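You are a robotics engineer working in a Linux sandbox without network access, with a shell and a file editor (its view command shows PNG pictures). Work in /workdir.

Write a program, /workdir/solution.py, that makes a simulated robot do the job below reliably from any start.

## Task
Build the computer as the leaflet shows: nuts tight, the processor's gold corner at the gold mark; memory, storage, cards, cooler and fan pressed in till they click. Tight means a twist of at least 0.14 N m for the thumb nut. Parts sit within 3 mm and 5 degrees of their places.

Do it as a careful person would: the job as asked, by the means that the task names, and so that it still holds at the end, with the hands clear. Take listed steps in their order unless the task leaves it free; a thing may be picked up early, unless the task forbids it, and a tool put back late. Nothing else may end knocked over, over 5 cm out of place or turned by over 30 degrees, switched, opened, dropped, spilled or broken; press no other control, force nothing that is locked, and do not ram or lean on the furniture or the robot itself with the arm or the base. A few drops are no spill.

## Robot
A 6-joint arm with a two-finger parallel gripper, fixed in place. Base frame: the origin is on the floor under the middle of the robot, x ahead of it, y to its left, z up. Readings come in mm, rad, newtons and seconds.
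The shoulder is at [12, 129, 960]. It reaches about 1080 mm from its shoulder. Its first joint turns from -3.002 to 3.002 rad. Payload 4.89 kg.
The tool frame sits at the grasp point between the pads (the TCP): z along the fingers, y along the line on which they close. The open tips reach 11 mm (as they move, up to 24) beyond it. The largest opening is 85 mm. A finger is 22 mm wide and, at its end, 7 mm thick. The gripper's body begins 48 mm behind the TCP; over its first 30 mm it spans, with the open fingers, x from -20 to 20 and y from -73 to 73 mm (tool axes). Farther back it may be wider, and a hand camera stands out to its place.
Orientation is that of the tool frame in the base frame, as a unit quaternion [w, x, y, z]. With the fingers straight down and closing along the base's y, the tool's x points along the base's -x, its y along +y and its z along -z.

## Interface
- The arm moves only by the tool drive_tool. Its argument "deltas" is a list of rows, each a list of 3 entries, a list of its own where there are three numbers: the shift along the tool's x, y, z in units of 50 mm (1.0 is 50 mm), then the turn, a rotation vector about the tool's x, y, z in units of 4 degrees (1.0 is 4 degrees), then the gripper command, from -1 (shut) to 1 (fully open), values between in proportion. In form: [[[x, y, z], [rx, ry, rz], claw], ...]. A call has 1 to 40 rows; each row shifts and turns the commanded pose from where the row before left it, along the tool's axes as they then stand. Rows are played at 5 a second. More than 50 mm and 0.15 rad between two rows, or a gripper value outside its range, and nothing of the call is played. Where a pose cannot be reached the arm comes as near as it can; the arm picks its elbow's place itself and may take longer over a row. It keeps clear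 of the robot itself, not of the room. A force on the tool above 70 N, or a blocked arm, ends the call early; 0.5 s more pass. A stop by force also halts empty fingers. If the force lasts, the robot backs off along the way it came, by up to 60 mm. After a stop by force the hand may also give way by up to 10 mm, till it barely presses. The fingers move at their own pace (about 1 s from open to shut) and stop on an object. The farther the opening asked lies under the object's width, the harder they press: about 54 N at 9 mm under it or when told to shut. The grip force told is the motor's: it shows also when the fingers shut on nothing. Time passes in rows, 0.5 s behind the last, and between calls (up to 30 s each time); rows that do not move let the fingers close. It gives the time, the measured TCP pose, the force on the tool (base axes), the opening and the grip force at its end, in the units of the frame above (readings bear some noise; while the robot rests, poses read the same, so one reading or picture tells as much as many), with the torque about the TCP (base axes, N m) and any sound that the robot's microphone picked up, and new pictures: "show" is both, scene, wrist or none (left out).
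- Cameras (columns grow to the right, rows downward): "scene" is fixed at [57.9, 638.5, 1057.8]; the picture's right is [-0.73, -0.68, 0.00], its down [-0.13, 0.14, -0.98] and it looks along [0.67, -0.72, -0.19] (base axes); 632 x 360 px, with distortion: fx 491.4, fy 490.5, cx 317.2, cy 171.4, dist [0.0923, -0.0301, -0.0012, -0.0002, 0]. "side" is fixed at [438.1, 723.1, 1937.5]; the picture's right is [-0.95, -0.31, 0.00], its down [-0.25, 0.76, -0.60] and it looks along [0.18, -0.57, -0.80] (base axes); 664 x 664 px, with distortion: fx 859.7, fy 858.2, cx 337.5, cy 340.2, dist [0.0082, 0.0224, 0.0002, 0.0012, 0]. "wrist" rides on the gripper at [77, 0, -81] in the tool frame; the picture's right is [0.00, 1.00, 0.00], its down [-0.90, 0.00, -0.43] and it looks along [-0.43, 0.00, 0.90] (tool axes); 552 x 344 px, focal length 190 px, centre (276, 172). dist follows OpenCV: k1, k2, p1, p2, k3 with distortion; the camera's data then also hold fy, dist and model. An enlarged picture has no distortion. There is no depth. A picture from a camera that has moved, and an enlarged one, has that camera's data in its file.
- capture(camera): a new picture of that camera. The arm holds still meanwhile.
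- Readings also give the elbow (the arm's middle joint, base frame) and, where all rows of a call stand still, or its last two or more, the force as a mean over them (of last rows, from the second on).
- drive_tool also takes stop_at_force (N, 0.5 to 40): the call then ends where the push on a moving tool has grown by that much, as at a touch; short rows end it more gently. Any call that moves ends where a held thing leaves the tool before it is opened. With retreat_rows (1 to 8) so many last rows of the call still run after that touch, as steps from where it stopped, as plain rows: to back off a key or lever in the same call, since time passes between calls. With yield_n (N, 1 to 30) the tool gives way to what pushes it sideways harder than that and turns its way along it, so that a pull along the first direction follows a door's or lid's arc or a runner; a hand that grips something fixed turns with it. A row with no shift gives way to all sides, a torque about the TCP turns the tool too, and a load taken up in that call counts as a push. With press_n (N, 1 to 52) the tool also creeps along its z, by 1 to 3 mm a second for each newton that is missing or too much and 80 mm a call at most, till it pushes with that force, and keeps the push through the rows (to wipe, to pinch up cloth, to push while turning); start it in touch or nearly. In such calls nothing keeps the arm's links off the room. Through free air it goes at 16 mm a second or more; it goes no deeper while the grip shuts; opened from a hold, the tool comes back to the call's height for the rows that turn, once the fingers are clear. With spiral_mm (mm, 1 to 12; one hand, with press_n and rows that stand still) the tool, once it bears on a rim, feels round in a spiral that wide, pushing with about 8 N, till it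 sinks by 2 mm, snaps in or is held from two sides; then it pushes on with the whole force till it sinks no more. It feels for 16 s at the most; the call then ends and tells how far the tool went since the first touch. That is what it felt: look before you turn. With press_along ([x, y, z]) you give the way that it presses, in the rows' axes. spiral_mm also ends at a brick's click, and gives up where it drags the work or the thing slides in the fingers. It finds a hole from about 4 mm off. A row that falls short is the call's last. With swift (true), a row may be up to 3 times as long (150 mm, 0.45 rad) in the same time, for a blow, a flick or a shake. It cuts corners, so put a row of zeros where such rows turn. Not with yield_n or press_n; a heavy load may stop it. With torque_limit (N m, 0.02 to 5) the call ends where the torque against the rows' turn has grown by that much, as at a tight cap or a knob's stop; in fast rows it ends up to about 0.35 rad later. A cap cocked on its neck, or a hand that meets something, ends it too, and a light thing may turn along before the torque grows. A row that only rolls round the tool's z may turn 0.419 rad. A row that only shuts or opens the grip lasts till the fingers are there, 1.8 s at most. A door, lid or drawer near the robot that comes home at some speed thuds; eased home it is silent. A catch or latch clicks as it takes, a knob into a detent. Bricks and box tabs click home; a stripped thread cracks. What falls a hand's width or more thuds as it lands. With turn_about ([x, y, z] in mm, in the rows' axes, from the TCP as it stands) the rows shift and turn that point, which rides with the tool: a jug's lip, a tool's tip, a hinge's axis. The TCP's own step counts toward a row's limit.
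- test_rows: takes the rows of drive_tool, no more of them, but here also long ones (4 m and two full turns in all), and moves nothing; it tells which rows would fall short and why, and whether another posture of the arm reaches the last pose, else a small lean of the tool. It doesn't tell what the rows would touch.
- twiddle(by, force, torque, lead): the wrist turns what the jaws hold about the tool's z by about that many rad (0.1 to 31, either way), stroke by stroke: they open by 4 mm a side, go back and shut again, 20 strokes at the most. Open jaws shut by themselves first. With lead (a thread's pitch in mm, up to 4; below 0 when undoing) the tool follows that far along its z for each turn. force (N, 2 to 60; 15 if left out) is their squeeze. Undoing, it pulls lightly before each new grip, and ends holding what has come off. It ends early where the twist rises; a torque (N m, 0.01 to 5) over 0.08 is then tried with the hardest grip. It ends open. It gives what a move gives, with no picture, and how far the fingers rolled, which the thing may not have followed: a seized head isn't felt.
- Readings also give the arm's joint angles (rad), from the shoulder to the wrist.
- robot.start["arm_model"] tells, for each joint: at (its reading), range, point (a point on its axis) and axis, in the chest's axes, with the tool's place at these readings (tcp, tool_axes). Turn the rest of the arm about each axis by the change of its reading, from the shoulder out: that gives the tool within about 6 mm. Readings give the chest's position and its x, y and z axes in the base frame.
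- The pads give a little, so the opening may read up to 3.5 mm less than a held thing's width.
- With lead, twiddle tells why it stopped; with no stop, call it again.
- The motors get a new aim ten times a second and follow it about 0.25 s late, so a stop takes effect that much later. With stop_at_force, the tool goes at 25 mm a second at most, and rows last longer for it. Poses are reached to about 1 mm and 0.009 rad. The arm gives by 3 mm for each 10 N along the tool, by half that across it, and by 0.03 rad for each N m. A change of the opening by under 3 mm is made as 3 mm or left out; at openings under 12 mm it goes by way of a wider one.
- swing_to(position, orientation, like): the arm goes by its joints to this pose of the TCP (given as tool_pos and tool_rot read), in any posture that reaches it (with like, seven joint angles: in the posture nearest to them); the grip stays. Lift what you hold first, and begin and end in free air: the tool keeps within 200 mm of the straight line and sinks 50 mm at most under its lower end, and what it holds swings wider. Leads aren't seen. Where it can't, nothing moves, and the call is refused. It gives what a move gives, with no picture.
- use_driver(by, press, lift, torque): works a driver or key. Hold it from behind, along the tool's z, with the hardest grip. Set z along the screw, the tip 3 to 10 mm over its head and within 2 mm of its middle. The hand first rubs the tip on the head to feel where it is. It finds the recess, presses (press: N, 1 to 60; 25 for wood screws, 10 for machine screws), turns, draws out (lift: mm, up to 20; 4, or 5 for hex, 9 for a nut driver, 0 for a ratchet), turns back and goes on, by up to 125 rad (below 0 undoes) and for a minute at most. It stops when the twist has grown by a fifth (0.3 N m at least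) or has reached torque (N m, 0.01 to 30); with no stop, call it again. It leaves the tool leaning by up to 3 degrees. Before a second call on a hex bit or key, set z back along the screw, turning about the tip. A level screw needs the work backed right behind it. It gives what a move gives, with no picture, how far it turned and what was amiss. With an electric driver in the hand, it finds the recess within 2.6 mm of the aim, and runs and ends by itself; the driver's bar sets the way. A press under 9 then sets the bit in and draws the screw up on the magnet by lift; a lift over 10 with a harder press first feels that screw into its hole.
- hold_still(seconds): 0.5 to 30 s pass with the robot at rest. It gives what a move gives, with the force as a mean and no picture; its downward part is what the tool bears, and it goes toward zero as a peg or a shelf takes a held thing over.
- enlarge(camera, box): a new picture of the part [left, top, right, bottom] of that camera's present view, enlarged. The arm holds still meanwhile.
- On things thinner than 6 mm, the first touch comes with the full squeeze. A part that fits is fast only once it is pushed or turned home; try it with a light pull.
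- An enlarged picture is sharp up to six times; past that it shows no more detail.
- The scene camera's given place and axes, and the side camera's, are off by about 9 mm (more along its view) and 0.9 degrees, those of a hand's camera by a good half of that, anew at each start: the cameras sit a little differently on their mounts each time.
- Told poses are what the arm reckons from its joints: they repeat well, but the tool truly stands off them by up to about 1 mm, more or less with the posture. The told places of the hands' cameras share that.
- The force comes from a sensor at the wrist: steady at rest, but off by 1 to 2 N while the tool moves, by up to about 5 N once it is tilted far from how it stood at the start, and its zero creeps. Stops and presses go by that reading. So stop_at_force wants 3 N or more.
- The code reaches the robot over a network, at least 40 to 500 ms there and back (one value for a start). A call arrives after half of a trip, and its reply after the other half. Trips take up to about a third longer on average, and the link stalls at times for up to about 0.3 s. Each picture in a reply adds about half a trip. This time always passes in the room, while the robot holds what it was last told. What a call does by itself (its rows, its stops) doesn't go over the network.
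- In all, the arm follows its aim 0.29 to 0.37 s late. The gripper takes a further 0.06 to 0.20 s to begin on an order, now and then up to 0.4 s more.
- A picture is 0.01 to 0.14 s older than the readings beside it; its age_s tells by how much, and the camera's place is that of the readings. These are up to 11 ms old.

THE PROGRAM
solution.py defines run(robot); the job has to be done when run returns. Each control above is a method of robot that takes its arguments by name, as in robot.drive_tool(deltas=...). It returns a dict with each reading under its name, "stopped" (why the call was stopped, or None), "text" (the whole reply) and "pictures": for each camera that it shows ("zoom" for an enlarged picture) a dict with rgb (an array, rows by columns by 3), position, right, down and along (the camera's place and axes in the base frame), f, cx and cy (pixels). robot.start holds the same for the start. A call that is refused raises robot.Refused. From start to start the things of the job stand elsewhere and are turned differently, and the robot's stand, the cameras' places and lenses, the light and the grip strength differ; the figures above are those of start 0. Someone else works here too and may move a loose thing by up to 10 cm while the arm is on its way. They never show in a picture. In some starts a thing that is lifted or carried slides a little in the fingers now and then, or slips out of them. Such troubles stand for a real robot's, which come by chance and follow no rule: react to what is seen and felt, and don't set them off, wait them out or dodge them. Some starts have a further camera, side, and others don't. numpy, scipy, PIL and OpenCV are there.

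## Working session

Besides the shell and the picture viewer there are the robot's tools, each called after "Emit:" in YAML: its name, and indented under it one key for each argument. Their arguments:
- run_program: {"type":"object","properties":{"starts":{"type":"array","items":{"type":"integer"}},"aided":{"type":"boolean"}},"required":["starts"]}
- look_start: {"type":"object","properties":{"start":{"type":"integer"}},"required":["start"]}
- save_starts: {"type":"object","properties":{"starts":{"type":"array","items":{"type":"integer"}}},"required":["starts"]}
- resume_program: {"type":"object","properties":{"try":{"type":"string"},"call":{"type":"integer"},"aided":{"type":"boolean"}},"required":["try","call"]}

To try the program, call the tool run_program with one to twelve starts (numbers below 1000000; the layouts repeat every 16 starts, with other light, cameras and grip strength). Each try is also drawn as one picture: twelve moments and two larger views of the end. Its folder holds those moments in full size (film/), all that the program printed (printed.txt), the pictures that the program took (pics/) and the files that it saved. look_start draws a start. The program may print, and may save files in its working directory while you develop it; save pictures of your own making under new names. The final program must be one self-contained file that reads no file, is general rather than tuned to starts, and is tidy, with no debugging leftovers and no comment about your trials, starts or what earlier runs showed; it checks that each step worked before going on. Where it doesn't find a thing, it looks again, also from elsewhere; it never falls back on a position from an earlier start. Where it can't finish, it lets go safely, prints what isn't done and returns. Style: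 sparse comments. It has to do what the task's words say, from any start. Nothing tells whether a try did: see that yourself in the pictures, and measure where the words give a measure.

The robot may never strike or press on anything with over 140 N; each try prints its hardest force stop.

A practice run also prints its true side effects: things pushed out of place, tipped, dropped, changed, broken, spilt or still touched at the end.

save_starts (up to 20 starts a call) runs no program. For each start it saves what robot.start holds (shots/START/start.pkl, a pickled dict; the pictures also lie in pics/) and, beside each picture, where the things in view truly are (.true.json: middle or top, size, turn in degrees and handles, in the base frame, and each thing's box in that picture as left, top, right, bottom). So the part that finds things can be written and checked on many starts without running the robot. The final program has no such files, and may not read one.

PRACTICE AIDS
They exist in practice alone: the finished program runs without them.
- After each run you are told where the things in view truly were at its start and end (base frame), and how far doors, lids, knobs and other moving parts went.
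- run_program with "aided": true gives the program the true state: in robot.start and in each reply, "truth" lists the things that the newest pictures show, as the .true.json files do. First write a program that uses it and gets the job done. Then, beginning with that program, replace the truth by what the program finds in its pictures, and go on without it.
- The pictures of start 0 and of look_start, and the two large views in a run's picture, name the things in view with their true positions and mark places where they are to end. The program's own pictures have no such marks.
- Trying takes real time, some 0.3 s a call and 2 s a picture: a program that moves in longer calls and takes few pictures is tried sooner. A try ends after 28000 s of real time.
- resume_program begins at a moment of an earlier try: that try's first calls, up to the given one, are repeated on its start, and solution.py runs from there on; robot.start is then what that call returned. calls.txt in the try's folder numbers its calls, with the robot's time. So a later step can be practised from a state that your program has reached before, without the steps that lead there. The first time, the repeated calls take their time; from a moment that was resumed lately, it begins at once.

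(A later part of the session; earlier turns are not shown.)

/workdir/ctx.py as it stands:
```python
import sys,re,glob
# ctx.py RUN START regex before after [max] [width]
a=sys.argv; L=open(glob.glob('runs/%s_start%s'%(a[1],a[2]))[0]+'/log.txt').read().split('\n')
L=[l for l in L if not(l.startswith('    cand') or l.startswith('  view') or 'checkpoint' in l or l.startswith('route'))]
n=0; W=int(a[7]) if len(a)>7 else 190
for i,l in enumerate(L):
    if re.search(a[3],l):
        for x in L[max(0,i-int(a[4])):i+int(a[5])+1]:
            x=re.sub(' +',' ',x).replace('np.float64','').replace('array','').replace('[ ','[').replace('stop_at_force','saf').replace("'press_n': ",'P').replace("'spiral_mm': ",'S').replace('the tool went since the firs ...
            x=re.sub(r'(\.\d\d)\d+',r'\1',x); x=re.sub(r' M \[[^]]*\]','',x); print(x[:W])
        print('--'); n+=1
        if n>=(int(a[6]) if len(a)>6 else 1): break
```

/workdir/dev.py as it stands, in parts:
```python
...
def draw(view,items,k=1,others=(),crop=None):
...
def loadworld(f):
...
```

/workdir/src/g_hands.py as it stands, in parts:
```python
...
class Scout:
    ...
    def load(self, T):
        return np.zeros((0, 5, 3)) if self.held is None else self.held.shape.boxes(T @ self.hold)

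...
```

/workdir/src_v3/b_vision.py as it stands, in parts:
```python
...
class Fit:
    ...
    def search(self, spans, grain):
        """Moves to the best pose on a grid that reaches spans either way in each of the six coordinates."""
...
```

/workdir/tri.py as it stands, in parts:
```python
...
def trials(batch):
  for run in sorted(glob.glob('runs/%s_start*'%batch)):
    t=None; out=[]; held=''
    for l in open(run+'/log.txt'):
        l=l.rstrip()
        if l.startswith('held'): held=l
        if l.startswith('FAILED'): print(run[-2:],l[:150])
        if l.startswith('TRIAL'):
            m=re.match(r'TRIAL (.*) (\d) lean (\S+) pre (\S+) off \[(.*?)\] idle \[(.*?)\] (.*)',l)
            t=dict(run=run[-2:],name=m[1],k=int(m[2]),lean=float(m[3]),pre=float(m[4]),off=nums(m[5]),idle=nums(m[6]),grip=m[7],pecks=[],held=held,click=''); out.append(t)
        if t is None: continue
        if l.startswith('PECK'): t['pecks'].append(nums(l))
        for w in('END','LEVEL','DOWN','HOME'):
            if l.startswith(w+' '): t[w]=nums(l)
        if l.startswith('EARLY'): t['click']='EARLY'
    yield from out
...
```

```bash
cd /workdir && python3 tri.py 023 network | cut -c1-110
```

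```text
56 FAILED drive Lost('it slipped from the fingers')
63 FAILED graphics card Lost('it slipped from the fingers')
48 net 0 n13 y-2.2 h 6.2 6.8 6.8 None None SLID  
48 net 1 n1 y0.2 h 4.9 e-1 x2.0 D 2.3 -0.1 6.2 r-1 -2 1 F-1 -0 2   
48 net 2 n13 y-1.8 h 6.5 6.6 6.0 None None   
48 net 3 n13 y-0.3 h 6.5 6.1 6.4 None None   
48 net 4 n1 y-0.5 h 2.8 e-1 x0.7 D 0.4 0.2 6.3 r1 4 6 F0 -1 1 SLID  
48 net 5 n1 y0.2 h 2.8 e-1 x0.4 D -0.2 0.1 6.1 r1 0 4 F0 0 1   H-1.3 c1
49 net 0 n1 y-0.1 h 3.9 e-1 x0.4 D 0.3 -0.0 6.9 r1 2 -3 F-1 -1 1   
49 net 1 n1 y-0.8 h 3.3 e-1 x1.3 D 1.3 -0.2 6.3 r-1 6 1 F-1 -0 2   
49 net 2 n1 y-0.1 h 3.0 e-1 x-0.9 D -0.7 0.3 6.1 r1 -13 -4 F1 0 2   
49 net 3 n1 y0.2 h 4.0 e-1 x0.8 D 1.0 0.8 6.0 r1 -1 3 F1 -0 1   
49 net 4 n1 y0.5 h 4.5 e-1 x1.4 D 1.5 0.7 6.2 r-1 3 -5 F-0 -0 3   
49 net 5 n1 y0.3 h 3.6 e-1 x-1.0 D -1.1 0.1 6.4 r1 5 -2 F0 -0 2   H-1.0 c1
51 net 0 n1 y0.2 h 2.6 e-1 x0.6 D 0.8 0.6 5.8 r-3 -1 -2 F0 1 1   
51 net 1 n1 y0.1 h 2.5 e-1 x-0.5 D -0.3 0.2 5.6 r0 -4 -2 F0 1 2   
51 net 2 n1 y0.3 h 2.8 e-1 x1.2 D 1.1 0.3 5.8 r2 -4 -2 F0 0 2   
51 net 3 n1 y0.2 h 3.0 e-1 x1.8 D 1.7 -0.1 5.7 r2 1 -2 F1 1 2   
51 net 4 n1 y0.0 h 2.3 e-1 x0.8 D 0.5 0.1 6.0 r-4 0 4 F-1 -1 2   
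51 net 5 n1 y0.3 h 2.9 e-1 x1.0 D 0.9 0.5 6.0 r0 4 -1 F-0 -0 3   H-1.3 c1
52 net 0 n3 y-0.4 h 5.6 5.7 4.8 e-1 x-3.4 D -3.2 -0.3 8.1 r0 -2 0 F0 -0 2   
52 net 1 n2 y-0.1 h 5.5 4.6 e-1 x-3.3 D -3.6 -0.6 7.9 r-2 -9 -6 F1 -0 2   
52 net 2 n1 y-0.0 h 4.8 e-1 x-1.0 D -0.7 0.0 8.1 r5 -6 -4 F1 0 2   
52 net 3 n13 y-0.8 h 6.0 7.6 6.0 None None   
52 net 4 n3 y-1.1 h 6.0 5.9 3.1 e-1 x-1.4 D -1.6 -0.7 7.3 r-2 -5 1 F1 1 2   
52 net 5 n1 y0.0 h 4.8 e-1 x-1.2 D -1.5 -0.1 7.4 r4 -4 8 F2 -0 2   H0.4 c1
53 net 0 n1 y-0.1 h 3.2 e-1 x2.0 D 1.3 0.5 6.6 r7 6 0 F-1 -0 3   
53 net 1 n1 y0.4 h 4.9 e-1 x-0.1 D 0.1 0.6 6.5 r-6 3 11 F-1 -1 1   
53 net 2 n1 y0.1 h 4.7 e-1 x0.2 D 0.3 0.6 6.7 r-3 -2 1 F-1 0 2   
53 net 3 n1 y-0.6 h 3.5 e-1 x1.6 D 1.6 -0.9 6.3 r0 0 1 F-0 -0 2   
53 net 4 n1 y0.4 h 1.8 e-1 x1.6 D 1.7 0.1 6.0 r0 3 0 F-0 0 2   
53 net 5 n1 y1.0 h 4.8 e-1 x1.4 D 1.5 0.7 6.1 r-2 1 4 F-0 -1 1   H-1.3 c1
56 net 0 n1 y-0.1 h 3.6 e-1 x-0.4 D -0.9 0.4 7.2 r1 -1 6 F0 0 2   
56 net 1 n1 y-0.6 h 3.4 e-1 x-0.7 D -0.6 -1.0 7.2 r-4 -4 0 F-0 -1 2   
56 net 2 n1 y-0.7 h 5.0 e-1 x-0.3 D -0.4 -0.7 7.2 r-8 -1 -7 F-0 -1 2   
56 net 3 n1 y-0.7 h 4.7 e-1 x-0.9 D -1.2 -0.9 7.1 r-4 -5 -4 F-0 -0 3   
56 net 4 n1 y-0.2 h 3.1 e-1 x0.1 D -0.1 -0.6 7.0 r2 7 -5 F-1 -2 2   
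56 net 5 n2 y-0.4 h 5.5 4.2 e-1 x0.5 D 0.3 -0.8 7.3 r-4 7 -4 F-2 -0 3   H-0.4 c1
57 net 0 n1 y0.2 h 4.3 e-1 x-0.5 D -0.3 1.1 7.9 r2 -4 5 F-0 -0 2   
57 net 1 n1 y0.0 h 4.2 e-1 x-1.1 D -1.0 0.3 7.5 r4 -8 -2 F-0 -0 2   
57 net 2 n1 y0.3 h 4.1 e-1 x0.1 D 0.4 0.3 7.3 r0 -3 -4 F-1 -0 2   
57 net 3 n12 y4.2 h 6.9 7.5 2.4 e-1 x-4.5 D -5.5 3.6 1.1 r2 -2 -7 F-0 0 2   
57 net 4 n1 y-0.2 h 2.2 e-1 x-1.4 D -1.6 0.5 5.9 r5 -6 5 F-0 -0 1   
57 net 5 n1 y0.4 h 2.8 e-1 x-0.2 D -0.2 0.4 6.2 r-1 0 -6 F-1 -0 1   H-1.3 c1
58 net 0 n1 y0.0 h 3.3 e-1 x-0.8 D -0.7 0.1 6.7 r-3 -3 3 F-0 -1 1   
58 net 1 n13 y-0.5 h 6.4 6.7 6.5 None None   
58 net 2 n1 y-0.6 h 3.9 e-1 x0.4 D 0.4 -0.2 6.5 r-6 -6 0 F1 0 2   
58 net 3 n1 y-0.3 h 4.2 e-1 x-0.0 D 0.3 -0.0 6.4 r2 -6 -6 F-1 -0 4   
58 net 4 n1 y-0.3 h 2.0 e-1 x0.3 D 0.3 0.1 6.1 r4 5 2 F0 0 2   
58 net 5 n1 y0.4 h 4.7 e-1 x-0.3 D -0.3 -0.0 6.0 r-2 6 -6 F-0 -2 2   H-0.8 c1
60 net 0 n1 y0.3 h 2.9 e-1 x-1.3 D -1.3 -0.1 6.1 r2 -5 0 F-0 -0 1   
60 net 1 n1 y1.1 h 5.0 e-1 x1.3 D 1.1 1.0 5.6 r0 -3 -5 F-0 -0 3   
60 net 2 n1 y0.2 h 4.6 e-1 x0.9 D 0.7 -0.0 5.9 r0 0 3 F0 0 2   
60 net 3 n1 y0.2 h 3.4 e-1 x1.4 D 1.1 -0.2 5.7 r-5 3 -6 F1 -1 2   
60 net 4 n1 y0.3 h 1.6 e-1 x2.2 D 1.7 -0.0 5.5 r0 0 3 F-0 -0 3   
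60 net 5 n1 y0.2 h 3.3 e-1 x0.3 D 0.3 -0.6 6.3 r0 0 -1 F-0 1 2   H-0.6 c1
61 net 0 n1 y0.1 h 5.0 e-1 x-0.6 D -0.8 -0.4 6.9 r-5 2 0 F-0 -0 1 SLID  
61 net 1 n1 y-0.4 h 4.5 e-1 x-0.7 D -0.9 -0.5 6.7 r0 -1 -3 F-1 -1 1   
61 net 2 n1 y-0.6 h 3.2 e-1 x-1.7 D -2.1 -1.4 6.7 r-3 -7 -3 F1 -1 2   
61 net 3 n1 y-0.7 h 4.2 e-1 x0.5 D 0.3 -1.0 6.2 r-5 -4 1 F1 0 2   
61 net 4 n1 y-0.8 h 2.0 e-1 x0.5 D -0.2 -0.7 6.4 r-1 -2 -3 F0 -0 1   
61 net 5 n1 y-1.0 h 4.8 e-1 x1.5 D 1.2 -0.8 6.7 r0 -2 -12 F1 -0 2   H-1.1 c1
62 net 0 n3 y-0.3 h 6.5 6.0 5.3 e-1 x0.4 D 0.1 -0.2 6.8 r3 4 6 F-0 -0 2   
62 net 1 n4 y-1.0 h 7.0 6.8 4.9 e-1 x-0.5 D -0.2 -1.1 7.1 r-2 0 -1 F0 -1 1   
62 net 2 n3 y-1.3 h 5.8 5.7 3.6 e-1 x-0.4 D -0.4 -1.3 6.9 r-6 -5 -1 F1 -1 1   
62 net 3 n4 y-1.3 h 6.8 5.5 4.6 e-1 x1.3 D 1.1 -1.0 6.8 r1 -5 -1 F-0 -2 2   
62 net 4 n1 y-0.9 h 5.0 e-1 x2.6 D 2.3 -1.2 6.5 r-2 -1 2 F-0 -1 2   
62 net 5 n3 y-0.7 h 5.5 6.0 3.4 e-1 x2.2 D 1.9 -1.0 6.5 r0 0 -2 F0 -0 1   H-0.5 c1
63 net 0 n1 y-0.1 h 3.1 e-1 x0.9 D 0.9 0.4 6.5 r-1 0 -1 F-0 1 1   
63 net 1 n1 y0.2 h 4.7 e-1 x-2.8 D -2.8 0.4 7.7 r2 -1 7 F-0 0 1   
63 net 2 n1 y0.9 h 4.7 e-1 x-2.5 D -2.6 0.8 7.5 r3 0 0 F-1 0 2   
63 net 3 n13 y-0.3 h 6.0 6.8 6.2 None None   
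63 net 4 n1 y0.1 h 3.4 e-1 x-1.7 D -1.8 0.2 7.5 r1 2 3 F-0 -0 3   
63 net 5 n1 y-0.1 h 4.7 e-1 x-1.1 D -1.2 -0.3 7.4 r1 2 -5 F0 -0 2   H1.4 c1
```

```bash
cd /workdir && python3 - <<'F'
from tri import *
import numpy as np
T=list(trials('023'))
for name in('memory','graphics'):
  print(name)
  for t in T:
    if t['name'].startswith(name) and 'LEVEL' in t and t['k'] in(0,2,5):
        L=t['LEVEL']; F=np.array(L[6:9])-t['idle']; M=L[9:12]
        print(t['run'],t['k'],'h%.1f'%t['pecks'][-1][3],'end %d %.1f z%.1f'%(t['END'][0],t['END'][1]+t['off'][0],t['END'][3]),'lev %.1f %.1f'%(L[2],L[5]),'F',F.round(1),'My %.2f'%M[1],'D%.1f'%t['DOWN'][2],'HOME' in t and 'H%.1f c%d'%(t['HOME'][2],t['HOME'][-1]) or '')
F
python3 ctx.py 023 48 "TRIAL memory stick 1 0" 0 10 1 190
```

```text
56 FAILED drive Lost('it slipped from the fingers')
63 FAILED graphics card Lost('it slipped from the fingers')
memory
48 0 h2.0 end -1 1.5 z3.5 lev 5.7 6.8 F [-0.7  1.4  5.7] My -0.05 D6.5 
48 2 h2.5 end -1 1.2 z3.6 lev 5.5 6.3 F [1.  1.2 5.3] My -0.02 D5.8 
48 5 h4.7 end -1 -0.3 z4.7 lev 6.4 6.5 F [1.1 0.5 3.4] My 0.05 D6.3 H-0.8 c1
49 0 h2.5 end -1 0.9 z2.3 lev 5.8 6.6 F [1.6 0.8 3.8] My -0.20 D5.9 
49 2 h5.4 end -1 -1.1 z7.3 lev 7.0 6.5 F [2.2 1.4 4.2] My 0.08 D6.7 
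49 5 h2.3 end -1 1.1 z2.6 lev 5.4 5.4 F [0.5 1.6 2.1] My -0.35 D5.4 H0.4 c1
51 0 h2.0 end -1 1.1 z1.8 lev 4.5 5.1 F [-1.3  3.7  4.1] My -0.12 D4.8 
51 2 h4.6 end -1 0.9 z5.1 lev 5.7 7.3 F [3.6 1.5 1.4] My -0.12 D5.5 
51 5 h5.2 end -1 -1.2 z7.1 lev 7.0 6.3 F [-0.7  0.7  1.7] My 0.15 D6.6 H2.5 c0
52 0 h2.5 end -1 -1.2 z2.9 lev 5.4 5.3 F [2.7 0.3 2.4] My -0.11 D5.2 
52 2 h5.0 end -1 -2.6 z7.0 lev 6.8 6.2 F [1.7 0.  3.1] My -0.01 D6.1 
52 5 h5.3 end -1 -1.7 z6.3 lev 6.2 6.8 F [1.4 2.4 1.5] My -0.24 D5.8 H-0.0 c1
53 0 h2.2 end -1 -1.7 z3.0 lev 5.3 6.3 F [ 0.  -1.3  4.1] My -0.07 D5.3 
53 2 h2.2 end -1 6.8 z2.0 lev 3.5 7.3 F [-0.8  0.   0.7] My 0.01 D5.2 
53 5 h1.9 end -1 0.6 z1.8 lev 4.3 5.3 F [-0.1 -0.5  4.3] My -0.26 D4.4 H0.9 c1
56 0 h3.6 end -1 -0.8 z4.5 lev 5.6 6.4 F [3.  0.7 0.1] My -0.18 D4.8 
56 2 h2.4 end -1 1.1 z2.8 lev 4.7 5.8 F [0.4 0.2 2.8] My -0.26 D4.3 
56 5 h5.2 end -1 -1.3 z5.1 lev 5.2 7.0 F [ 2.1 -0.4  2.3] My -0.27 D5.2 H-1.8 c1
57 0 h3.0 end -1 -0.6 z3.6 lev 5.8 6.8 F [ 0.5 -0.5  2.2] My -0.10 D5.4 
57 2 h2.9 end -1 1.5 z3.7 lev 5.5 6.7 F [ 1.3 -0.8  2.7] My -0.23 D5.7 
57 5 h5.1 end -1 -1.3 z6.6 lev 6.8 5.7 F [2.4 0.2 3.1] My 0.11 D5.2 H-0.4 c1
58 0 h5.2 end -1 0.1 z5.9 lev 6.1 6.6 F [-0.8  2.4  5.7] My 0.13 D6.0 
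58 2 h5.5 end -1 0.0 z5.6 lev 5.7 6.0 F [4.8 1.4 3.7] My -0.21 D5.9 
58 5 h2.3 end -1 0.8 z2.0 lev 4.9 6.1 F [0.4 2.9 3.9] My -0.05 D5.4 H0.8 c1
60 0 h2.3 end -1 1.3 z3.6 lev 5.2 6.1 F [ 0.6 -0.3  4.9] My -0.08 D5.4 
60 2 h2.8 end -1 0.9 z3.8 lev 6.2 6.8 F [1.1 0.4 4. ] My 0.02 D6.3 
60 5 h5.0 end -1 -0.9 z6.3 lev 6.3 7.0 F [ 1.3 -0.2  4.5] My 0.00 D6.5 H0.3 c1
61 0 h2.8 end -1 0.1 z3.9 lev 6.0 6.3 F [-0.8 -0.5  4.6] My -0.08 D5.9 
61 2 h2.4 end -1 0.2 z3.9 lev 5.8 6.6 F [-2.8 -1.4  4.2] My -0.08 D5.4 
61 5 h2.7 end -1 0.7 z4.2 lev 6.4 6.8 F [-0.2 -0.7  4. ] My -0.01 D6.4 H0.1 c1
62 0 h2.3 end -1 0.0 z3.5 lev 5.6 6.2 F [-1.4 -0.5  3.8] My -0.12 D5.9 
62 2 h2.7 end -1 0.4 z3.8 lev 5.9 6.1 F [0.4 0.9 3.7] My -0.15 D6.0 
62 5 h2.4 end -1 0.7 z4.3 lev 6.0 6.5 F [-2.3  0.3  4.1] My -0.11 D6.3 H-0.7 c1
63 0 h3.0 end -1 1.3 z4.4 lev 6.4 7.0 F [-0.9  0.1  5.4] My 0.03 D6.5 
63 2 h3.0 end -1 0.4 z4.3 lev 5.8 6.4 F [ 1.3 -0.2  4.4] My -0.00 D6.2 
63 5 h2.7 end -1 0.0 z4.7 lev 6.4 6.3 F [-0.5 -0.2  5.1] My 0.01 D6.6 H-0.7 c1
graphics
48 0 h1.7 end 1 1.0 z1.9 lev 2.7 3.2 F [0.2 0.  0.2] My 0.03 D0.6 
48 2 h2.0 end 1 0.5 z2.7 lev 3.9 4.1 F [-1.8  0.  -0.4] My 0.03 D0.6 
48 5 h1.7 end 1 0.8 z1.8 lev 3.2 3.4 F [-0.9 -0.7  0.8] My 0.06 D0.3 H-0.7 c1
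49 0 h2.7 end 1 1.3 z3.2 lev 4.1 4.7 F [-0.1 -0.2  0.5] My -0.03 D1.6 
49 2 h2.8 end 1 0.1 z2.9 lev 4.5 5.3 F [-1.1  0.4 -0.2] My 0.01 D1.5 
49 5 h2.2 end 1 -2.5 z3.1 lev 6.7 7.5 F [0.4 0.2 9.5] My 0.26 D7.1 H7.0 c0
51 0 h2.6 end 1 1.1 z3.1 lev 4.9 5.3 F [0.1 0.5 0.1] My 0.08 D4.2 
51 2 h2.8 end 1 -0.1 z3.5 lev 4.7 5.2 F [-2.9 -0.5 -0.4] My 0.37 D2.1 
51 5 h4.4 end 1 0.1 z4.5 lev 4.4 5.3 F [ 0.1  0.  -0.2] My 0.09 D1.5 H0.5 c1
52 0 h3.7 end 1 -2.5 z3.8 lev 4.7 4.8 F [-1.5  0.1  0.3] My 0.25 D2.3 
52 2 h3.7 end 1 -2.5 z3.7 lev 4.5 4.8 F [-3.1 -0.8 -0.8] My 0.36 D2.2 
52 5 h3.4 end 1 -2.4 z3.7 lev 4.8 4.7 F [-1.8  1.6  0.1] My 0.35 D2.3 H1.2 c1
53 0 h2.1 end 1 -0.8 z4.4 lev 5.8 5.9 F [ 3.1 -1.1  5.3] My 0.07 D4.7 
53 2 h2.4 end 1 -2.0 z3.5 lev 5.7 6.1 F [ 4.  -0.1  4.1] My -0.04 D5.7 
53 5 h4.3 end 1 -2.0 z4.2 lev 6.0 5.7 F [ 3.  -1.2  4.5] My -0.02 D5.0 H1.3 c1
56 0 h2.1 end 1 2.4 z2.5 lev 3.4 3.6 F [-1.5 -0.7 -0.6] My 0.09 D3.5 
56 2 h3.1 end 1 0.5 z4.6 lev 5.8 5.3 F [-0.   0.1  3.9] My -0.22 D5.3 
56 5 h2.3 end 1 0.3 z2.4 lev 4.1 4.0 F [-1.  -0.5 -0.3] My 0.12 D1.5 H0.0 c1
57 0 h5.2 end 1 -2.0 z5.1 lev 4.5 4.3 F [1.4 0.8 0.9] My 0.16 D4.0 
57 2 h5.3 end 1 1.2 z5.0 lev 4.8 5.2 F [-2.1 -0.3  2.3] My 0.36 D4.4 
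57 5 h5.1 end 1 -1.7 z5.1 lev 4.3 3.9 F [0.6 0.6 0.7] My 0.27 D3.6 H2.5 c1
58 0 h2.7 end 1 0.8 z2.7 lev 3.9 4.1 F [-2.6 -0.3 -1.2] My 0.32 D1.1 
58 2 h2.3 end 1 0.4 z1.6 lev 2.9 3.7 F [-0.7  0.2 -0.5] My 0.12 D0.9 
58 5 h2.1 end 1 0.3 z2.0 lev 3.2 4.2 F [-0.1  0.4  0.1] My 0.13 D1.6 H-0.6 c1
60 0 h2.5 end 1 0.5 z1.9 lev 3.3 4.0 F [ 0.1  0.8 -0.3] My 0.01 D0.5 
60 2 h2.0 end 1 0.6 z2.4 lev 3.9 4.5 F [ 0.3 -0.1  0.6] My 0.11 D0.6 
60 5 h2.6 end 1 0.2 z2.2 lev 4.7 5.2 F [ 1.1 -0.7  0. ] My 0.11 D0.9 H-1.1 c1
61 0 h5.0 end 1 -7.6 z5.3 lev 9.1 9.1 F [-4.9  4.3 -9.7] My 0.23 D9.1 
61 2 h3.0 end 1 -1.2 z3.2 lev 4.0 4.5 F [-0.5  0.7 -0.5] My 0.18 D2.0 
61 5 h4.7 end 1 0.5 z6.8 lev 6.0 6.4 F [-2.1 -0.5  1.8] My 0.00 D5.9 H4.6 c1
62 0 h1.9 end 1 1.4 z1.8 lev 3.2 3.5 F [-1.5 -1.3  0.1] My 0.39 D0.8 
62 2 h4.2 end 1 2.1 z5.5 lev 5.7 5.7 F [-2.4  0.3  2.1] My 0.34 D5.5 
62 5 h5.0 end 1 1.6 z5.3 lev 4.7 4.7 F [-1.3  0.4  2.3] My 0.21 D4.1 H3.4 c1
TRIAL memory stick 1 0 lean 1 pre 0.5 off [0. 0. 0.] idle [0. -0.1 -0.1] ([0, 0, 30], [0.0, 0.0, -1.0], 'y')
 #55 121.5 n2 at [849.2 -107.8 810.5] e [-0.4 -0.5 0.3] [4 0 3] F [0.4 -0.3 -0.5] w 6.1 g 68 
 #56 123.7 n7 at [849.8 -107.2 803.2] e [0.2 0.1 -0.5] [4 0 3] F [-0.2 -0.2 -0.6] w 6.1 g 68 {'saf': 3.5} 
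PECK 0.0 [3.21 0.09 2. ]
 #57 125.2 n9 at [848. -107.2 804.8] e [4.4 0.1 1.1] [4 -2 3] F [-0.5 0.8 2.8] w 6.1 g 68 {'saf': 3.5} stopped in row 5: touch
END -1 [1.5 0.09 3.47]
 #58 126.8 n4 at [849.5 -107. 804.5] e [-0.3 0.3 2.8] [2 -9 0] F [-0.7 1.3 5.6] w 6.1 g 68 
LEVEL [1.14 0.33 5.7 ] [1.14 0.38 6.83] [-0.7 1.3 5.6] [0.11 -0.05 -0.02]
 #59 128.1 n5 at [849.7 -106.9 804.7] e [-0.1 0.4 7. ] [2 -3 0] F [0.1 0.5 1.6] w 6.1 g 68 {'saf': 3.5} stopped in row 3: touch
DOWN [1.1 0.5 6.5 1.7 -2.9 0.5] [0.1 0.6 1.7] [0.06 -0.02 -0.03] caught 0
 #60 129.5 n3 at [849.7 -107.2 812. ] e [-0.1 0.1 2.4] [0 -3 2] F [0.1 -0.4 -0.4] w 6.1 g 68 
--
```

```bash
cd /workdir && python3 - <<'F'
from tri import *
import numpy as np
T=list(trials('023'))
for name in('graphics','drive','network'):
  print(name)
  for t in T:
    if t['name'].startswith(name) and t['k'] in((0,5) if name=='graphics' else (0,)):
        h=re.findall(r'\[(.*?)\]',t['held'])
        print(t['run'],t['k'],t['grip'].replace(' ','').replace('0.0','0'),'fit',' '.join(h[0].split()),'SLID'*('SLID' in t['held']),'|',' '.join('%.1f:%.1f'%(q[2]+t['off'][1],q[3]) for q in t['pecks'][:5]),'| x',t.get('END') and '%.1f'%(t['END'][1]+t['off'][0]),'D',t.get('DOWN') and t['DOWN'][2],'HOME' in t and 'H%.1f c%d'%(t['HOME'][2],t['HOME'][-1]) or '')
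F
python3 ctx.py 023 49 "TRIAL drive 5" 0 12 1 170;  python3 ctx.py 023 61 "START graphics" 0 24 1 170
```

```text
56 FAILED drive Lost('it slipped from the fingers')
63 FAILED graphics card Lost('it slipped from the fingers')
graphics
48 0 ([5,-7,59],[0.5,0,-0.9],'y') fit -0.5 -0.1 -0.7 -4.6 10.6 0.3  | 0.0:1.7 | x 1.0 D 0.6 
48 5 ([5,-7,59],[0.5,0,-0.9],'y') fit -0.5 0.4 -0.6 1.5 14.9 -6.9  | 0.1:1.7 | x 0.8 D 0.3 H-0.7 c1
49 0 ([5,-7,59],[0.5,0,-0.9],'y') fit 0.7 -0.9 -2.9 -6.6 6.5 4.8 SLID | -0.0:2.7 | x 1.3 D 1.6 
49 5 ([5,-7,59],[0.5,0,-0.9],'y') fit 1. -0.6 -2.7 -0.3 6.9 4.5  | 0.4:2.2 | x -2.5 D 7.1 H7.0 c0
51 0 ([5,-7,59],[0.4,0,-0.9],'y') fit -0.1 -0.9 -1.2 -14.4 1.8 5.4  | 0.2:2.6 | x 1.1 D 4.2 
51 5 ([5,-7,59],[0.4,0,-0.9],'y') fit 0.1 -0.6 -1.2 -4.7 2. 5.6  | 0.5:4.4 | x 0.1 D 1.5 H0.5 c1
52 0 ([5,-7,59],[0.6,0,-0.8],'y') fit 4.3 0.4 0.4 0.6 -44.5 -9.3  | 0.4:3.7 | x -2.5 D 2.3 
52 5 ([5,-7,59],[0.6,0,-0.8],'y') fit 3.8 0.4 0.6 0.2 -47. -3.8  | 0.1:3.4 | x -2.4 D 2.3 H1.2 c1
53 0 ([5,-7,59],[0,0,-1.0],'y') fit 0.3 0.1 3.4 -5.1 46.3 -0.1  | -0.3:2.1 | x -0.8 D 4.7 
53 5 ([5,-7,59],[0,0,-1.0],'y') fit -0.1 -0.2 3.5 -6.7 48.7 -2.8  | 0.8:4.3 | x -2.0 D 5.0 H1.3 c1
56 0 ([5,-7,59],[0.1,0,-1.0],'y') fit 0.4 0.7 0.4 1.9 1.2 -1.2  | 0.1:2.1 | x 2.4 D 3.5 
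56 5 ([5,-7,59],[0.1,0,-1.0],'y') fit 1.1 0.9 3.4 -3.3 39.8 3.3  | 0.1:2.3 | x 0.3 D 1.5 H0.0 c1
57 0 ([5,-7,59],[0.7,0,-0.7],'y') fit 1.1 -0. -1.5 -0.3 -60.2 5.  | 0.3:5.3 1.2:5.9 0.0:5.2 | x -2.0 D 4.0 
57 5 ([5,-7,59],[0.7,0,-0.7],'y') fit 0.7 -0.5 -1.3 0.1 -60.7 0.9  | 1.1:5.1 | x -1.7 D 3.6 H2.5 c1
58 0 ([5,-7,59],[0,0,-1.0],'y') fit -0.4 0.2 0.6 -7.8 10.3 -4.6  | -0.1:2.7 | x 0.8 D 1.1 
58 5 ([5,-7,59],[0,0,-1.0],'y') fit -0.2 0.2 -0.1 -8.7 14.7 -2.3  | 0.1:2.1 | x 0.3 D 1.6 H-0.6 c1
60 0 ([5,-7,59],[0,0,-1.0],'y') fit 1.2 -0.6 -0.2 -14.2 7.2 -0.7  | -0.3:2.5 | x 0.5 D 0.5 
60 5 ([5,-7,59],[0,0,-1.0],'y') fit 1.1 -0.3 -0.8 -8.6 3.5 -1.6  | -0.4:2.6 | x 0.2 D 0.9 H-1.1 c1
61 0 ([5,-7,59],[0.7,0,-0.7],'y') fit -0.1 0.4 1.2 1.4 -4.8 5.3  | 0.1:5.0 | x -7.6 D 9.1 
61 5 ([5,-7,59],[0.7,0,-0.7],'y') fit 3.9 0.9 0.5 3.3 -146.5 1.9  | -0.1:5.4 -0.2:4.7 | x 0.5 D 5.9 H4.6 c1
62 0 ([5,-7,59],[0.5,0,-0.9],'y') fit 1.3 0.9 -1.6 -0.6 8. 2.1  | -0.2:1.9 | x 1.4 D 0.8 
62 5 ([5,-7,59],[0.5,0,-0.9],'y') fit 1.1 1. -1.5 0.5 8.3 3.3  | -0.1:5.0 | x 1.6 D 4.1 H3.4 c1
drive
48 0 ([0,0,58],[0.3,0,-1.0],'y') fit -1.4 -1.1 -0. 3.8 6.2 10.8  | 0.3:13.6 | x 0.9 D 6.8 
49 0 ([0,0,58],[0.3,0,-1.0],'y') fit 0.2 -0.3 -1.2 7.2 0.1 3.3  | -0.0:14.6 | x 0.3 D 15.9 
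51 0 ([0,0,58],[0.3,0,-1.0],'y') fit 0.4 -0.1 -0.4 5.1 -1. 2.8  | 0.0:15.9 | x -0.3 D 16.4 
52 0 ([0,0,58],[0.5,0,-0.9],'y') fit -0.3 -0.9 -0.2 6.9 3.1 10.2  | 0.8:14.0 | x -0.2 D 8.2 
53 0 ([0,0,58],[0,0,-1.0],'y') fit 1.2 1.1 -1. 6.3 -0.5 6.5  | -1.3:14.5 | x 0.6 D 8.9 
57 0 ([0,0,58],[0.6,0,-0.8],'y') fit -1.3 -0.2 -1.8 1.6 2.9 5.9  | -0.2:14.3 | x -0.3 D 8.4 
58 0 ([0,0,58],[0,0,-1.0],'y') fit 0.6 -1.1 0.4 5.7 1.5 7.  | 0.5:14.4 | x 0.2 D 16.6 
60 0 ([0,0,58],[0,0,-1.0],'y') fit -0. -0.7 -1.5 4. 1.2 3.6  | 0.3:13.8 | x 0.6 D 7.5 
61 0 ([0,0,58],[0.7,0,-0.7],'y') fit -1.9 0.2 -0.5 -2.8 -12.1 5.8  | -0.2:14.1 | x -0.6 D 7.8 
62 0 ([0,0,58],[0.3,0,-1.0],'y') fit -1.6 0.3 -0.9 0.2 6.2 -2.2  | -0.7:13.3 | x -1.1 D 6.4 
63 0 ([0,0,58],[0,0,-1.0],'y') fit -0.6 0.3 -0.7 11. -2.2 11.5  | -0.2:14.6 | x 0.6 D 9.7 
network
48 0 ([0,-2,50],[0,0,-1.0],'y') fit -2.8 -0. 0. 0.4 -0.9 -11.5 SLID | 0.2:7.3 0.9:6.5 -0.1:6.8 -0.3:6.7 1.1:7.1 | x None D None 
49 0 ([0,-2,50],[0,0,-1.0],'y') fit 0.3 -0.6 0. -3.3 -0.3 5.5  | -0.1:3.9 | x 0.4 D 6.9 
51 0 ([0,-2,50],[0,0,-1.0],'y') fit 0.7 -0.5 -0.9 -3.3 2.4 5.6  | 0.2:2.6 | x 0.6 D 5.8 
52 0 ([0,-2,50],[0.1,0,-1.0],'y') fit 2.1 0.5 -0.4 -3.7 -13. 1.6  | -0.3:5.6 -0.2:5.7 -0.4:4.8 | x -3.4 D 8.1 
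53 0 ([0,-2,50],[0,0,-1.0],'y') fit 0.7 -0.3 -0.2 -2.6 1.6 5.4  | -0.1:3.2 | x 2.0 D 6.6 
56 0 ([0,-2,50],[0,0,-1.0],'y') fit 0.3 0.5 2.6 -1.5 -54.5 3.5  | -0.1:3.6 | x -0.4 D 7.2 
57 0 ([0,-2,50],[0.3,0,-1.0],'y') fit 0.8 -0.5 3. -5.5 3. 4.4  | 0.2:4.3 | x -0.5 D 7.9 
58 0 ([0,-2,50],[0,0,-1.0],'y') fit 1.9 0. 0.4 -1.7 -7.4 -0.9  | 0.0:3.3 | x -0.8 D 6.7 
60 0 ([0,-2,50],[0,0,-1.0],'y') fit 0.1 -0.3 -1.4 -0.4 2.8 3.2  | 0.3:2.9 | x -1.3 D 6.1 
61 0 ([0,-2,50],[0.5,0,-0.9],'y') fit -1. 0.7 2.3 1.5 -3.3 3.9 SLID | 0.1:5.0 | x -0.6 D 6.9 
62 0 ([0,-2,50],[0,0,-1.0],'y') fit 1.5 1. 0.8 -0.1 6.7 3.  | 0.7:6.5 0.2:6.0 -0.3:5.3 | x 0.4 D 6.8 
63 0 ([0,-2,50],[0,0,-1.0],'y') fit 1.5 -0.7 -0.9 3.4 -1.8 6.3  | -0.1:3.1 | x 0.9 D 6.5 
TRIAL drive 5 lean 1 pre 0.5 off [-0.2 -1. -5.6] idle [-0.4 0.9 -1.2] ([0, 0, 58], [0.3, 0.0, -1.0], 'y')
 #313 567.4 n2 at [816.4 -265.6 845.8] e [0.5 -0.1 -0. ] [2 -1 4] F [-0.4 0.4 -1.8] w 6.9 g 68 
 #314 569.4 n7 at [815.7 -265.7 841.6] e [-0.2 -0.2 2.3] [5 -1 0] F [0.1 1.7 -0.5] w 6.9 g 68 {'saf': 3.5} stopped in row 7: touch
PECK 0.0 [2.85 0.1 16.23]
 #315 572.3 n9 at [811.1 -265.7 843.4] e [1.2 -0.2 1.3] [2 -9 2] F [0.5 0.8 0. ] w 6.9 g 68 {'saf': 3.5} stopped in row 9: touch
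END -1 [-1.16 -0.13 17.7 ]
 #316 574.2 n5 at [815.4 -265.8 840.8] e [0.2 -0.3 1.8] [1 -6 2] F [0.3 0.1 -0.5] w 6.9 g 68 
LEVEL [-1.03 -0.37 17.54] [-1.03 -0.19 18.19] [0.3 0.1 -0.5] [-0.05 -0.03 -0.05]
 #317 575.7 n8 at [816. -265.7 840.1] e [0.8 -0.2 9.1] [1 -8 2] F [0.9 0.2 -0.2] w 6.9 g 68 {'saf': 3.5} stopped in row 4: touch
DOWN [-0.5 -1.2 17.2 0.6 -8.5 -3.7] [1.3 -0.7 1. ] [-0.03 -0.04 -0.05] caught 0
 #318 576.9 n6 at [816.4 -265.5 839.7] e [-0.7 -1. 20.7] [3 -8 -3] F [1.8 1.2 0.2] w 6.9 g 68 {'saf': 5} stopped in row 3: touch
HOME [-0.1 -0.8 16.8 2.6 -8.5 -3.4] caught 0
 #319 578.3 n2 at [814.9 -265.7 839.7] e [-0.3 -0.2 1.1] [3 -8 2] F [0.7 1.1 -0.5] w 12.0 g 0 
--
START graphics card
PLAN graphics card (([5, -7, 59], [0.7, 0.0, -0.7], 'y'), 18) 12.0 True
 #210 385.4 n15 at [949.1 -380.8 876.4] e [-0.6 -0.3 -1.4] [5 0 -3] F [-0.6 -2. -0.9] w 36.0 g 0 
confirm graphics card [-0.26 -2.15 0.4 0. -0. -0. ] sup 0.82 q 0.68 817
 #212 389.8 n15 at [964.5 -427.1 832.3] e [0.7 -0.8 0.1] [-1 -2 -3] F [-0.8 -1.7 -1.1] w 36.0 g 0 {'saf': 5} 
confirm graphics card [0.61 -0.67 -0.06 0. -0. -0.01] sup 0.73 q 0.63 710
 #214 392.7 n8 at [971.6 -446.9 811. ] e [0.6 0.2 0.1] [-2 -2 6] F [-1.3 -1.7 -2.1] w 36.0 g 0 {'saf': 5} 
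 #215 394.6 n2 at [967.1 -447.1 811.5] e [-3.9 -0. 0.6] [0 0 -54] F [1.1 -3. -1. ] w 26.5 g 62 
 #216 396.6 n6 at [966.1 -442.2 816.5] e [-4.9 4.9 -26.4] [0 31 -64] F [18.7 0.5 -39.3] w 23.9 g 62 
 #217 403.2 n28 at [810.2 -68.1 843.8] e [0.4 -0.8 -0. ] [1 2 -1] F [0.1 -1.1 -2.9] w 16.0 g 63 
base mainboard [2.7 -0.1 -0.4 -1.2 4.6 -2. ] sup 0.87 1014
register [-0.7 -0. -0.7 2.2 0.5 -1. ] sup 0.79 1065
held graphics card [0.2 0.5 1.4 3.2 3.8 6.4] [-4.6 0.7 -7.8 1.3 -58.6 5.2] sup 0.37 0.39 gain 0.04 [116, 388] 
 #220 405.8 n2 at [810. -69.6 843.3] e [0.2 0.7 -0.1] [-4 0 0] F [-0.6 -0.6 -3.4] w 16.0 g 63 
base mainboard [2.5 -0.2 -0.6 -1. 4.2 -2.3] sup 0.88 1039
register [-0.7 -0.2 -0.6 1.9 0.5 -1. ] sup 0.78 1062
held graphics card [-0.1 0.4 1.2 1.4 -4.8 5.3] [3.3 0.7 1.3 6.6 -223.4 -2. ] sup 0.36 0.52 gain 0.10 [116, 383] 
 #223 408.9 n4 at [809.7 -70.6 837.2] e [0. -0.4 5.9] [3 -1 5] F [-3.5 -3.2 10.7] w 16.0 g 62 
 #224 410.1 n2 at [809.8 -71.6 836. ] e [0.1 -1.4 4.7] [2 -1 4] F [-5.3 -6.7 19.4] w 16.0 g 62 
 #225 411.4 n2 at [809.9 -70.6 831. ] e [0.2 -0.4 -0.3] [-12 -6 -3] F [-3.8 -5.5 19.5] w 15.7 g 63 
TRIAL graphics card 0 lean 1 pre 0.5 off [0. 0. 0.] idle [5.4 -3.8 19.5] ([5, -7, 59], [0.7, 0.0, -0.7], 'y')
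 #226 412.6 n2 at [810.1 -72. 829.4] e [0.4 -0.5 -3.1] [-7 -3 -4] F [-1.4 -7.4 13. ] w 15.7 g 63 
 #227 413.9 n2 at [810.1 -72.3 829.2] e [0.4 -0.8 -3.3] [-4 0 -9] F [0. -9. 5.9] w 15.7 g 63 
 #228 415.1 n2 at [809.5 -68.1 829.8] e [-0.2 3.4 -2.7] [19 1 6] F [1.2 0.1 0.4] w 15.7 g 62 
 #229 415.9 n6 at [809.4 -68.1 829.8] e [-0.3 3.4 3.8] [24 0 8] F [0.6 0.4 -2.3] w 15.7 g 62 {'saf': 3.5} stopped in row 1: touch
--
```

```bash
cd /workdir && cat util.py && cat > exp/heldviews.py <<'F'
from dev import *
def helds(batch,kind,first=True,starts=None):
    for run in sorted(glob.glob('runs/%s_start*'%batch)):
        if starts and int(run[-2:]) not in starts: continue
        for f in sorted(glob.glob(run+'/h*.pkl'),key=lambda f:int(re.search(r'h(\d+)\.pkl',f)[1])):
            d=pickle.load(open(f,'rb'))
            if d['part'].startswith(kind):
                yield (int(run[-2:]),)+loadworld(f)
                if first: break
F
python3 - <<'F'
from exp.heldviews import *
ims=[]
for s,b,views,part in helds('023','network',starts=(48,52,58)):
    for v in views:
        T=b.arm.at@b.hold
        im=draw(v,[(part.shape,T)],k=2,crop=25); k=330/im.shape[0]; ims.append(cv2.resize(im,None,fx=k,fy=k,interpolation=cv2.INTER_AREA))
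print([i.shape for i in ims])
W=sum(i.shape[1] for i in ims[::2]); W2=sum(i.shape[1] for i in ims[1::2]); out=np.zeros((662,max(W,W2),3),np.uint8)
for r in (0,1):
    x=0
    for i in ims[r::2]: out[r*331:r*331+i.shape[0],x:x+i.shape[1]]=i; x+=i.shape[1]
Image.fromarray(out).save('/tmp/a.png')
F
```

```text
import numpy as np, pickle, cv2, json
from PIL import Image, ImageDraw
def ray(p,u,v):
    if 'dist' in p:
        K=np.array([[p['f'],0,p['cx']],[0,p.get('fy',p['f']),p['cy']],[0,0,1]])
        x,y=cv2.undistortPoints(np.array([[[u,v]]],float),K,np.array(p['dist'],float)).ravel()
    else: x,y=(u-p['cx'])/p['f'],(v-p['cy'])/p['f']
    return x*np.array(p['right'])+y*np.array(p['down'])+np.array(p['along'])
def bp(p,u,v,z):
    d=ray(p,u,v); o=np.array(p['position']); return o+d*(z-o[2])/d[2]
def proj(p,P):
    P=np.asarray(P,float)-np.array(p['position'])
    x,y,z=P@np.array(p['right']),P@np.array(p['down']),P@np.array(p['along'])
    x,y=x/z,y/z
    if 'dist' in p:
        k1,k2,p1,p2,k3=p['dist']; r2=x*x+y*y; s=1+k1*r2+k2*r2*r2
        x,y=x*s+2*p1*x*y+p2*(r2+2*x*x),y*s+p1*(r2+2*y*y)+2*p2*x*y
    return np.stack([x*p['f']+p['cx'],y*p.get('fy',p['f'])+p['cy']],-1)
def ortho(p,x0,x1,y0,y1,z,s):
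    xs=np.arange(x1,x0,-1/s); ys=np.arange(y1,y0,-1/s)
    X,Y=np.meshgrid(xs,ys,indexing='ij')
    uv=proj(p,np.stack([X,Y,np.full_like(X,z)],-1)).astype(np.float32)
    return cv2.remap(p['rgb'],uv[...,0],uv[...,1],cv2.INTER_CUBIC)
def grid(im,x1,y1,s,step=50):
    im=Image.fromarray(im); d=ImageDraw.Draw(im)
    for x in range(int(x1//step*step),int(x1-im.size[1]/s),-step):
        d.line([0,(x1-x)*s,12,(x1-x)*s],fill='yellow'); d.text((14,(x1-x)*s-5),str(x),fill='yellow')
        for y in range(int(y1//step*step),int(y1-im.size[0]/s),-step):
            d.ellipse([(y1-y)*s-1,(x1-x)*s-1,(y1-y)*s+1,(x1-x)*s+1],fill='cyan')
    for y in range(int(y1//step*step),int(y1-im.size[0]/s),-step):
        d.line([(y1-y)*s,0,(y1-y)*s,12],fill='yellow'); d.text(((y1-y)*s-10,14),str(y),fill='yellow')
    return im
def sheet(files,out='/tmp/s.png',cols=2,w=None,rot=False):
    ims=[Image.open(f).convert('RGB') if isinstance(f,str) else (Image.fromarray(f) if isinstance(f,np.ndarray) else f) for f in files]
    if rot: ims=[i.rotate(180) for i in ims]
    w=w or ims[0].size[0]
    ims=[i.resize((w,int(i.size[1]*w/i.size[0])),Image.LANCZOS) for i in ims]
    h=max(i.size[1] for i in ims)
    W=Image.new('RGB',(w*cols,h*((len(ims)+cols-1)//cols)))
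    for k,i in enumerate(ims): W.paste(i,((k%cols)*w,(k//cols)*h))
    W.save(out)
[(330, 77, 3), (330, 202, 3), (330, 78, 3), (330, 267, 3), (330, 79, 3), (330, 248, 3)]
```

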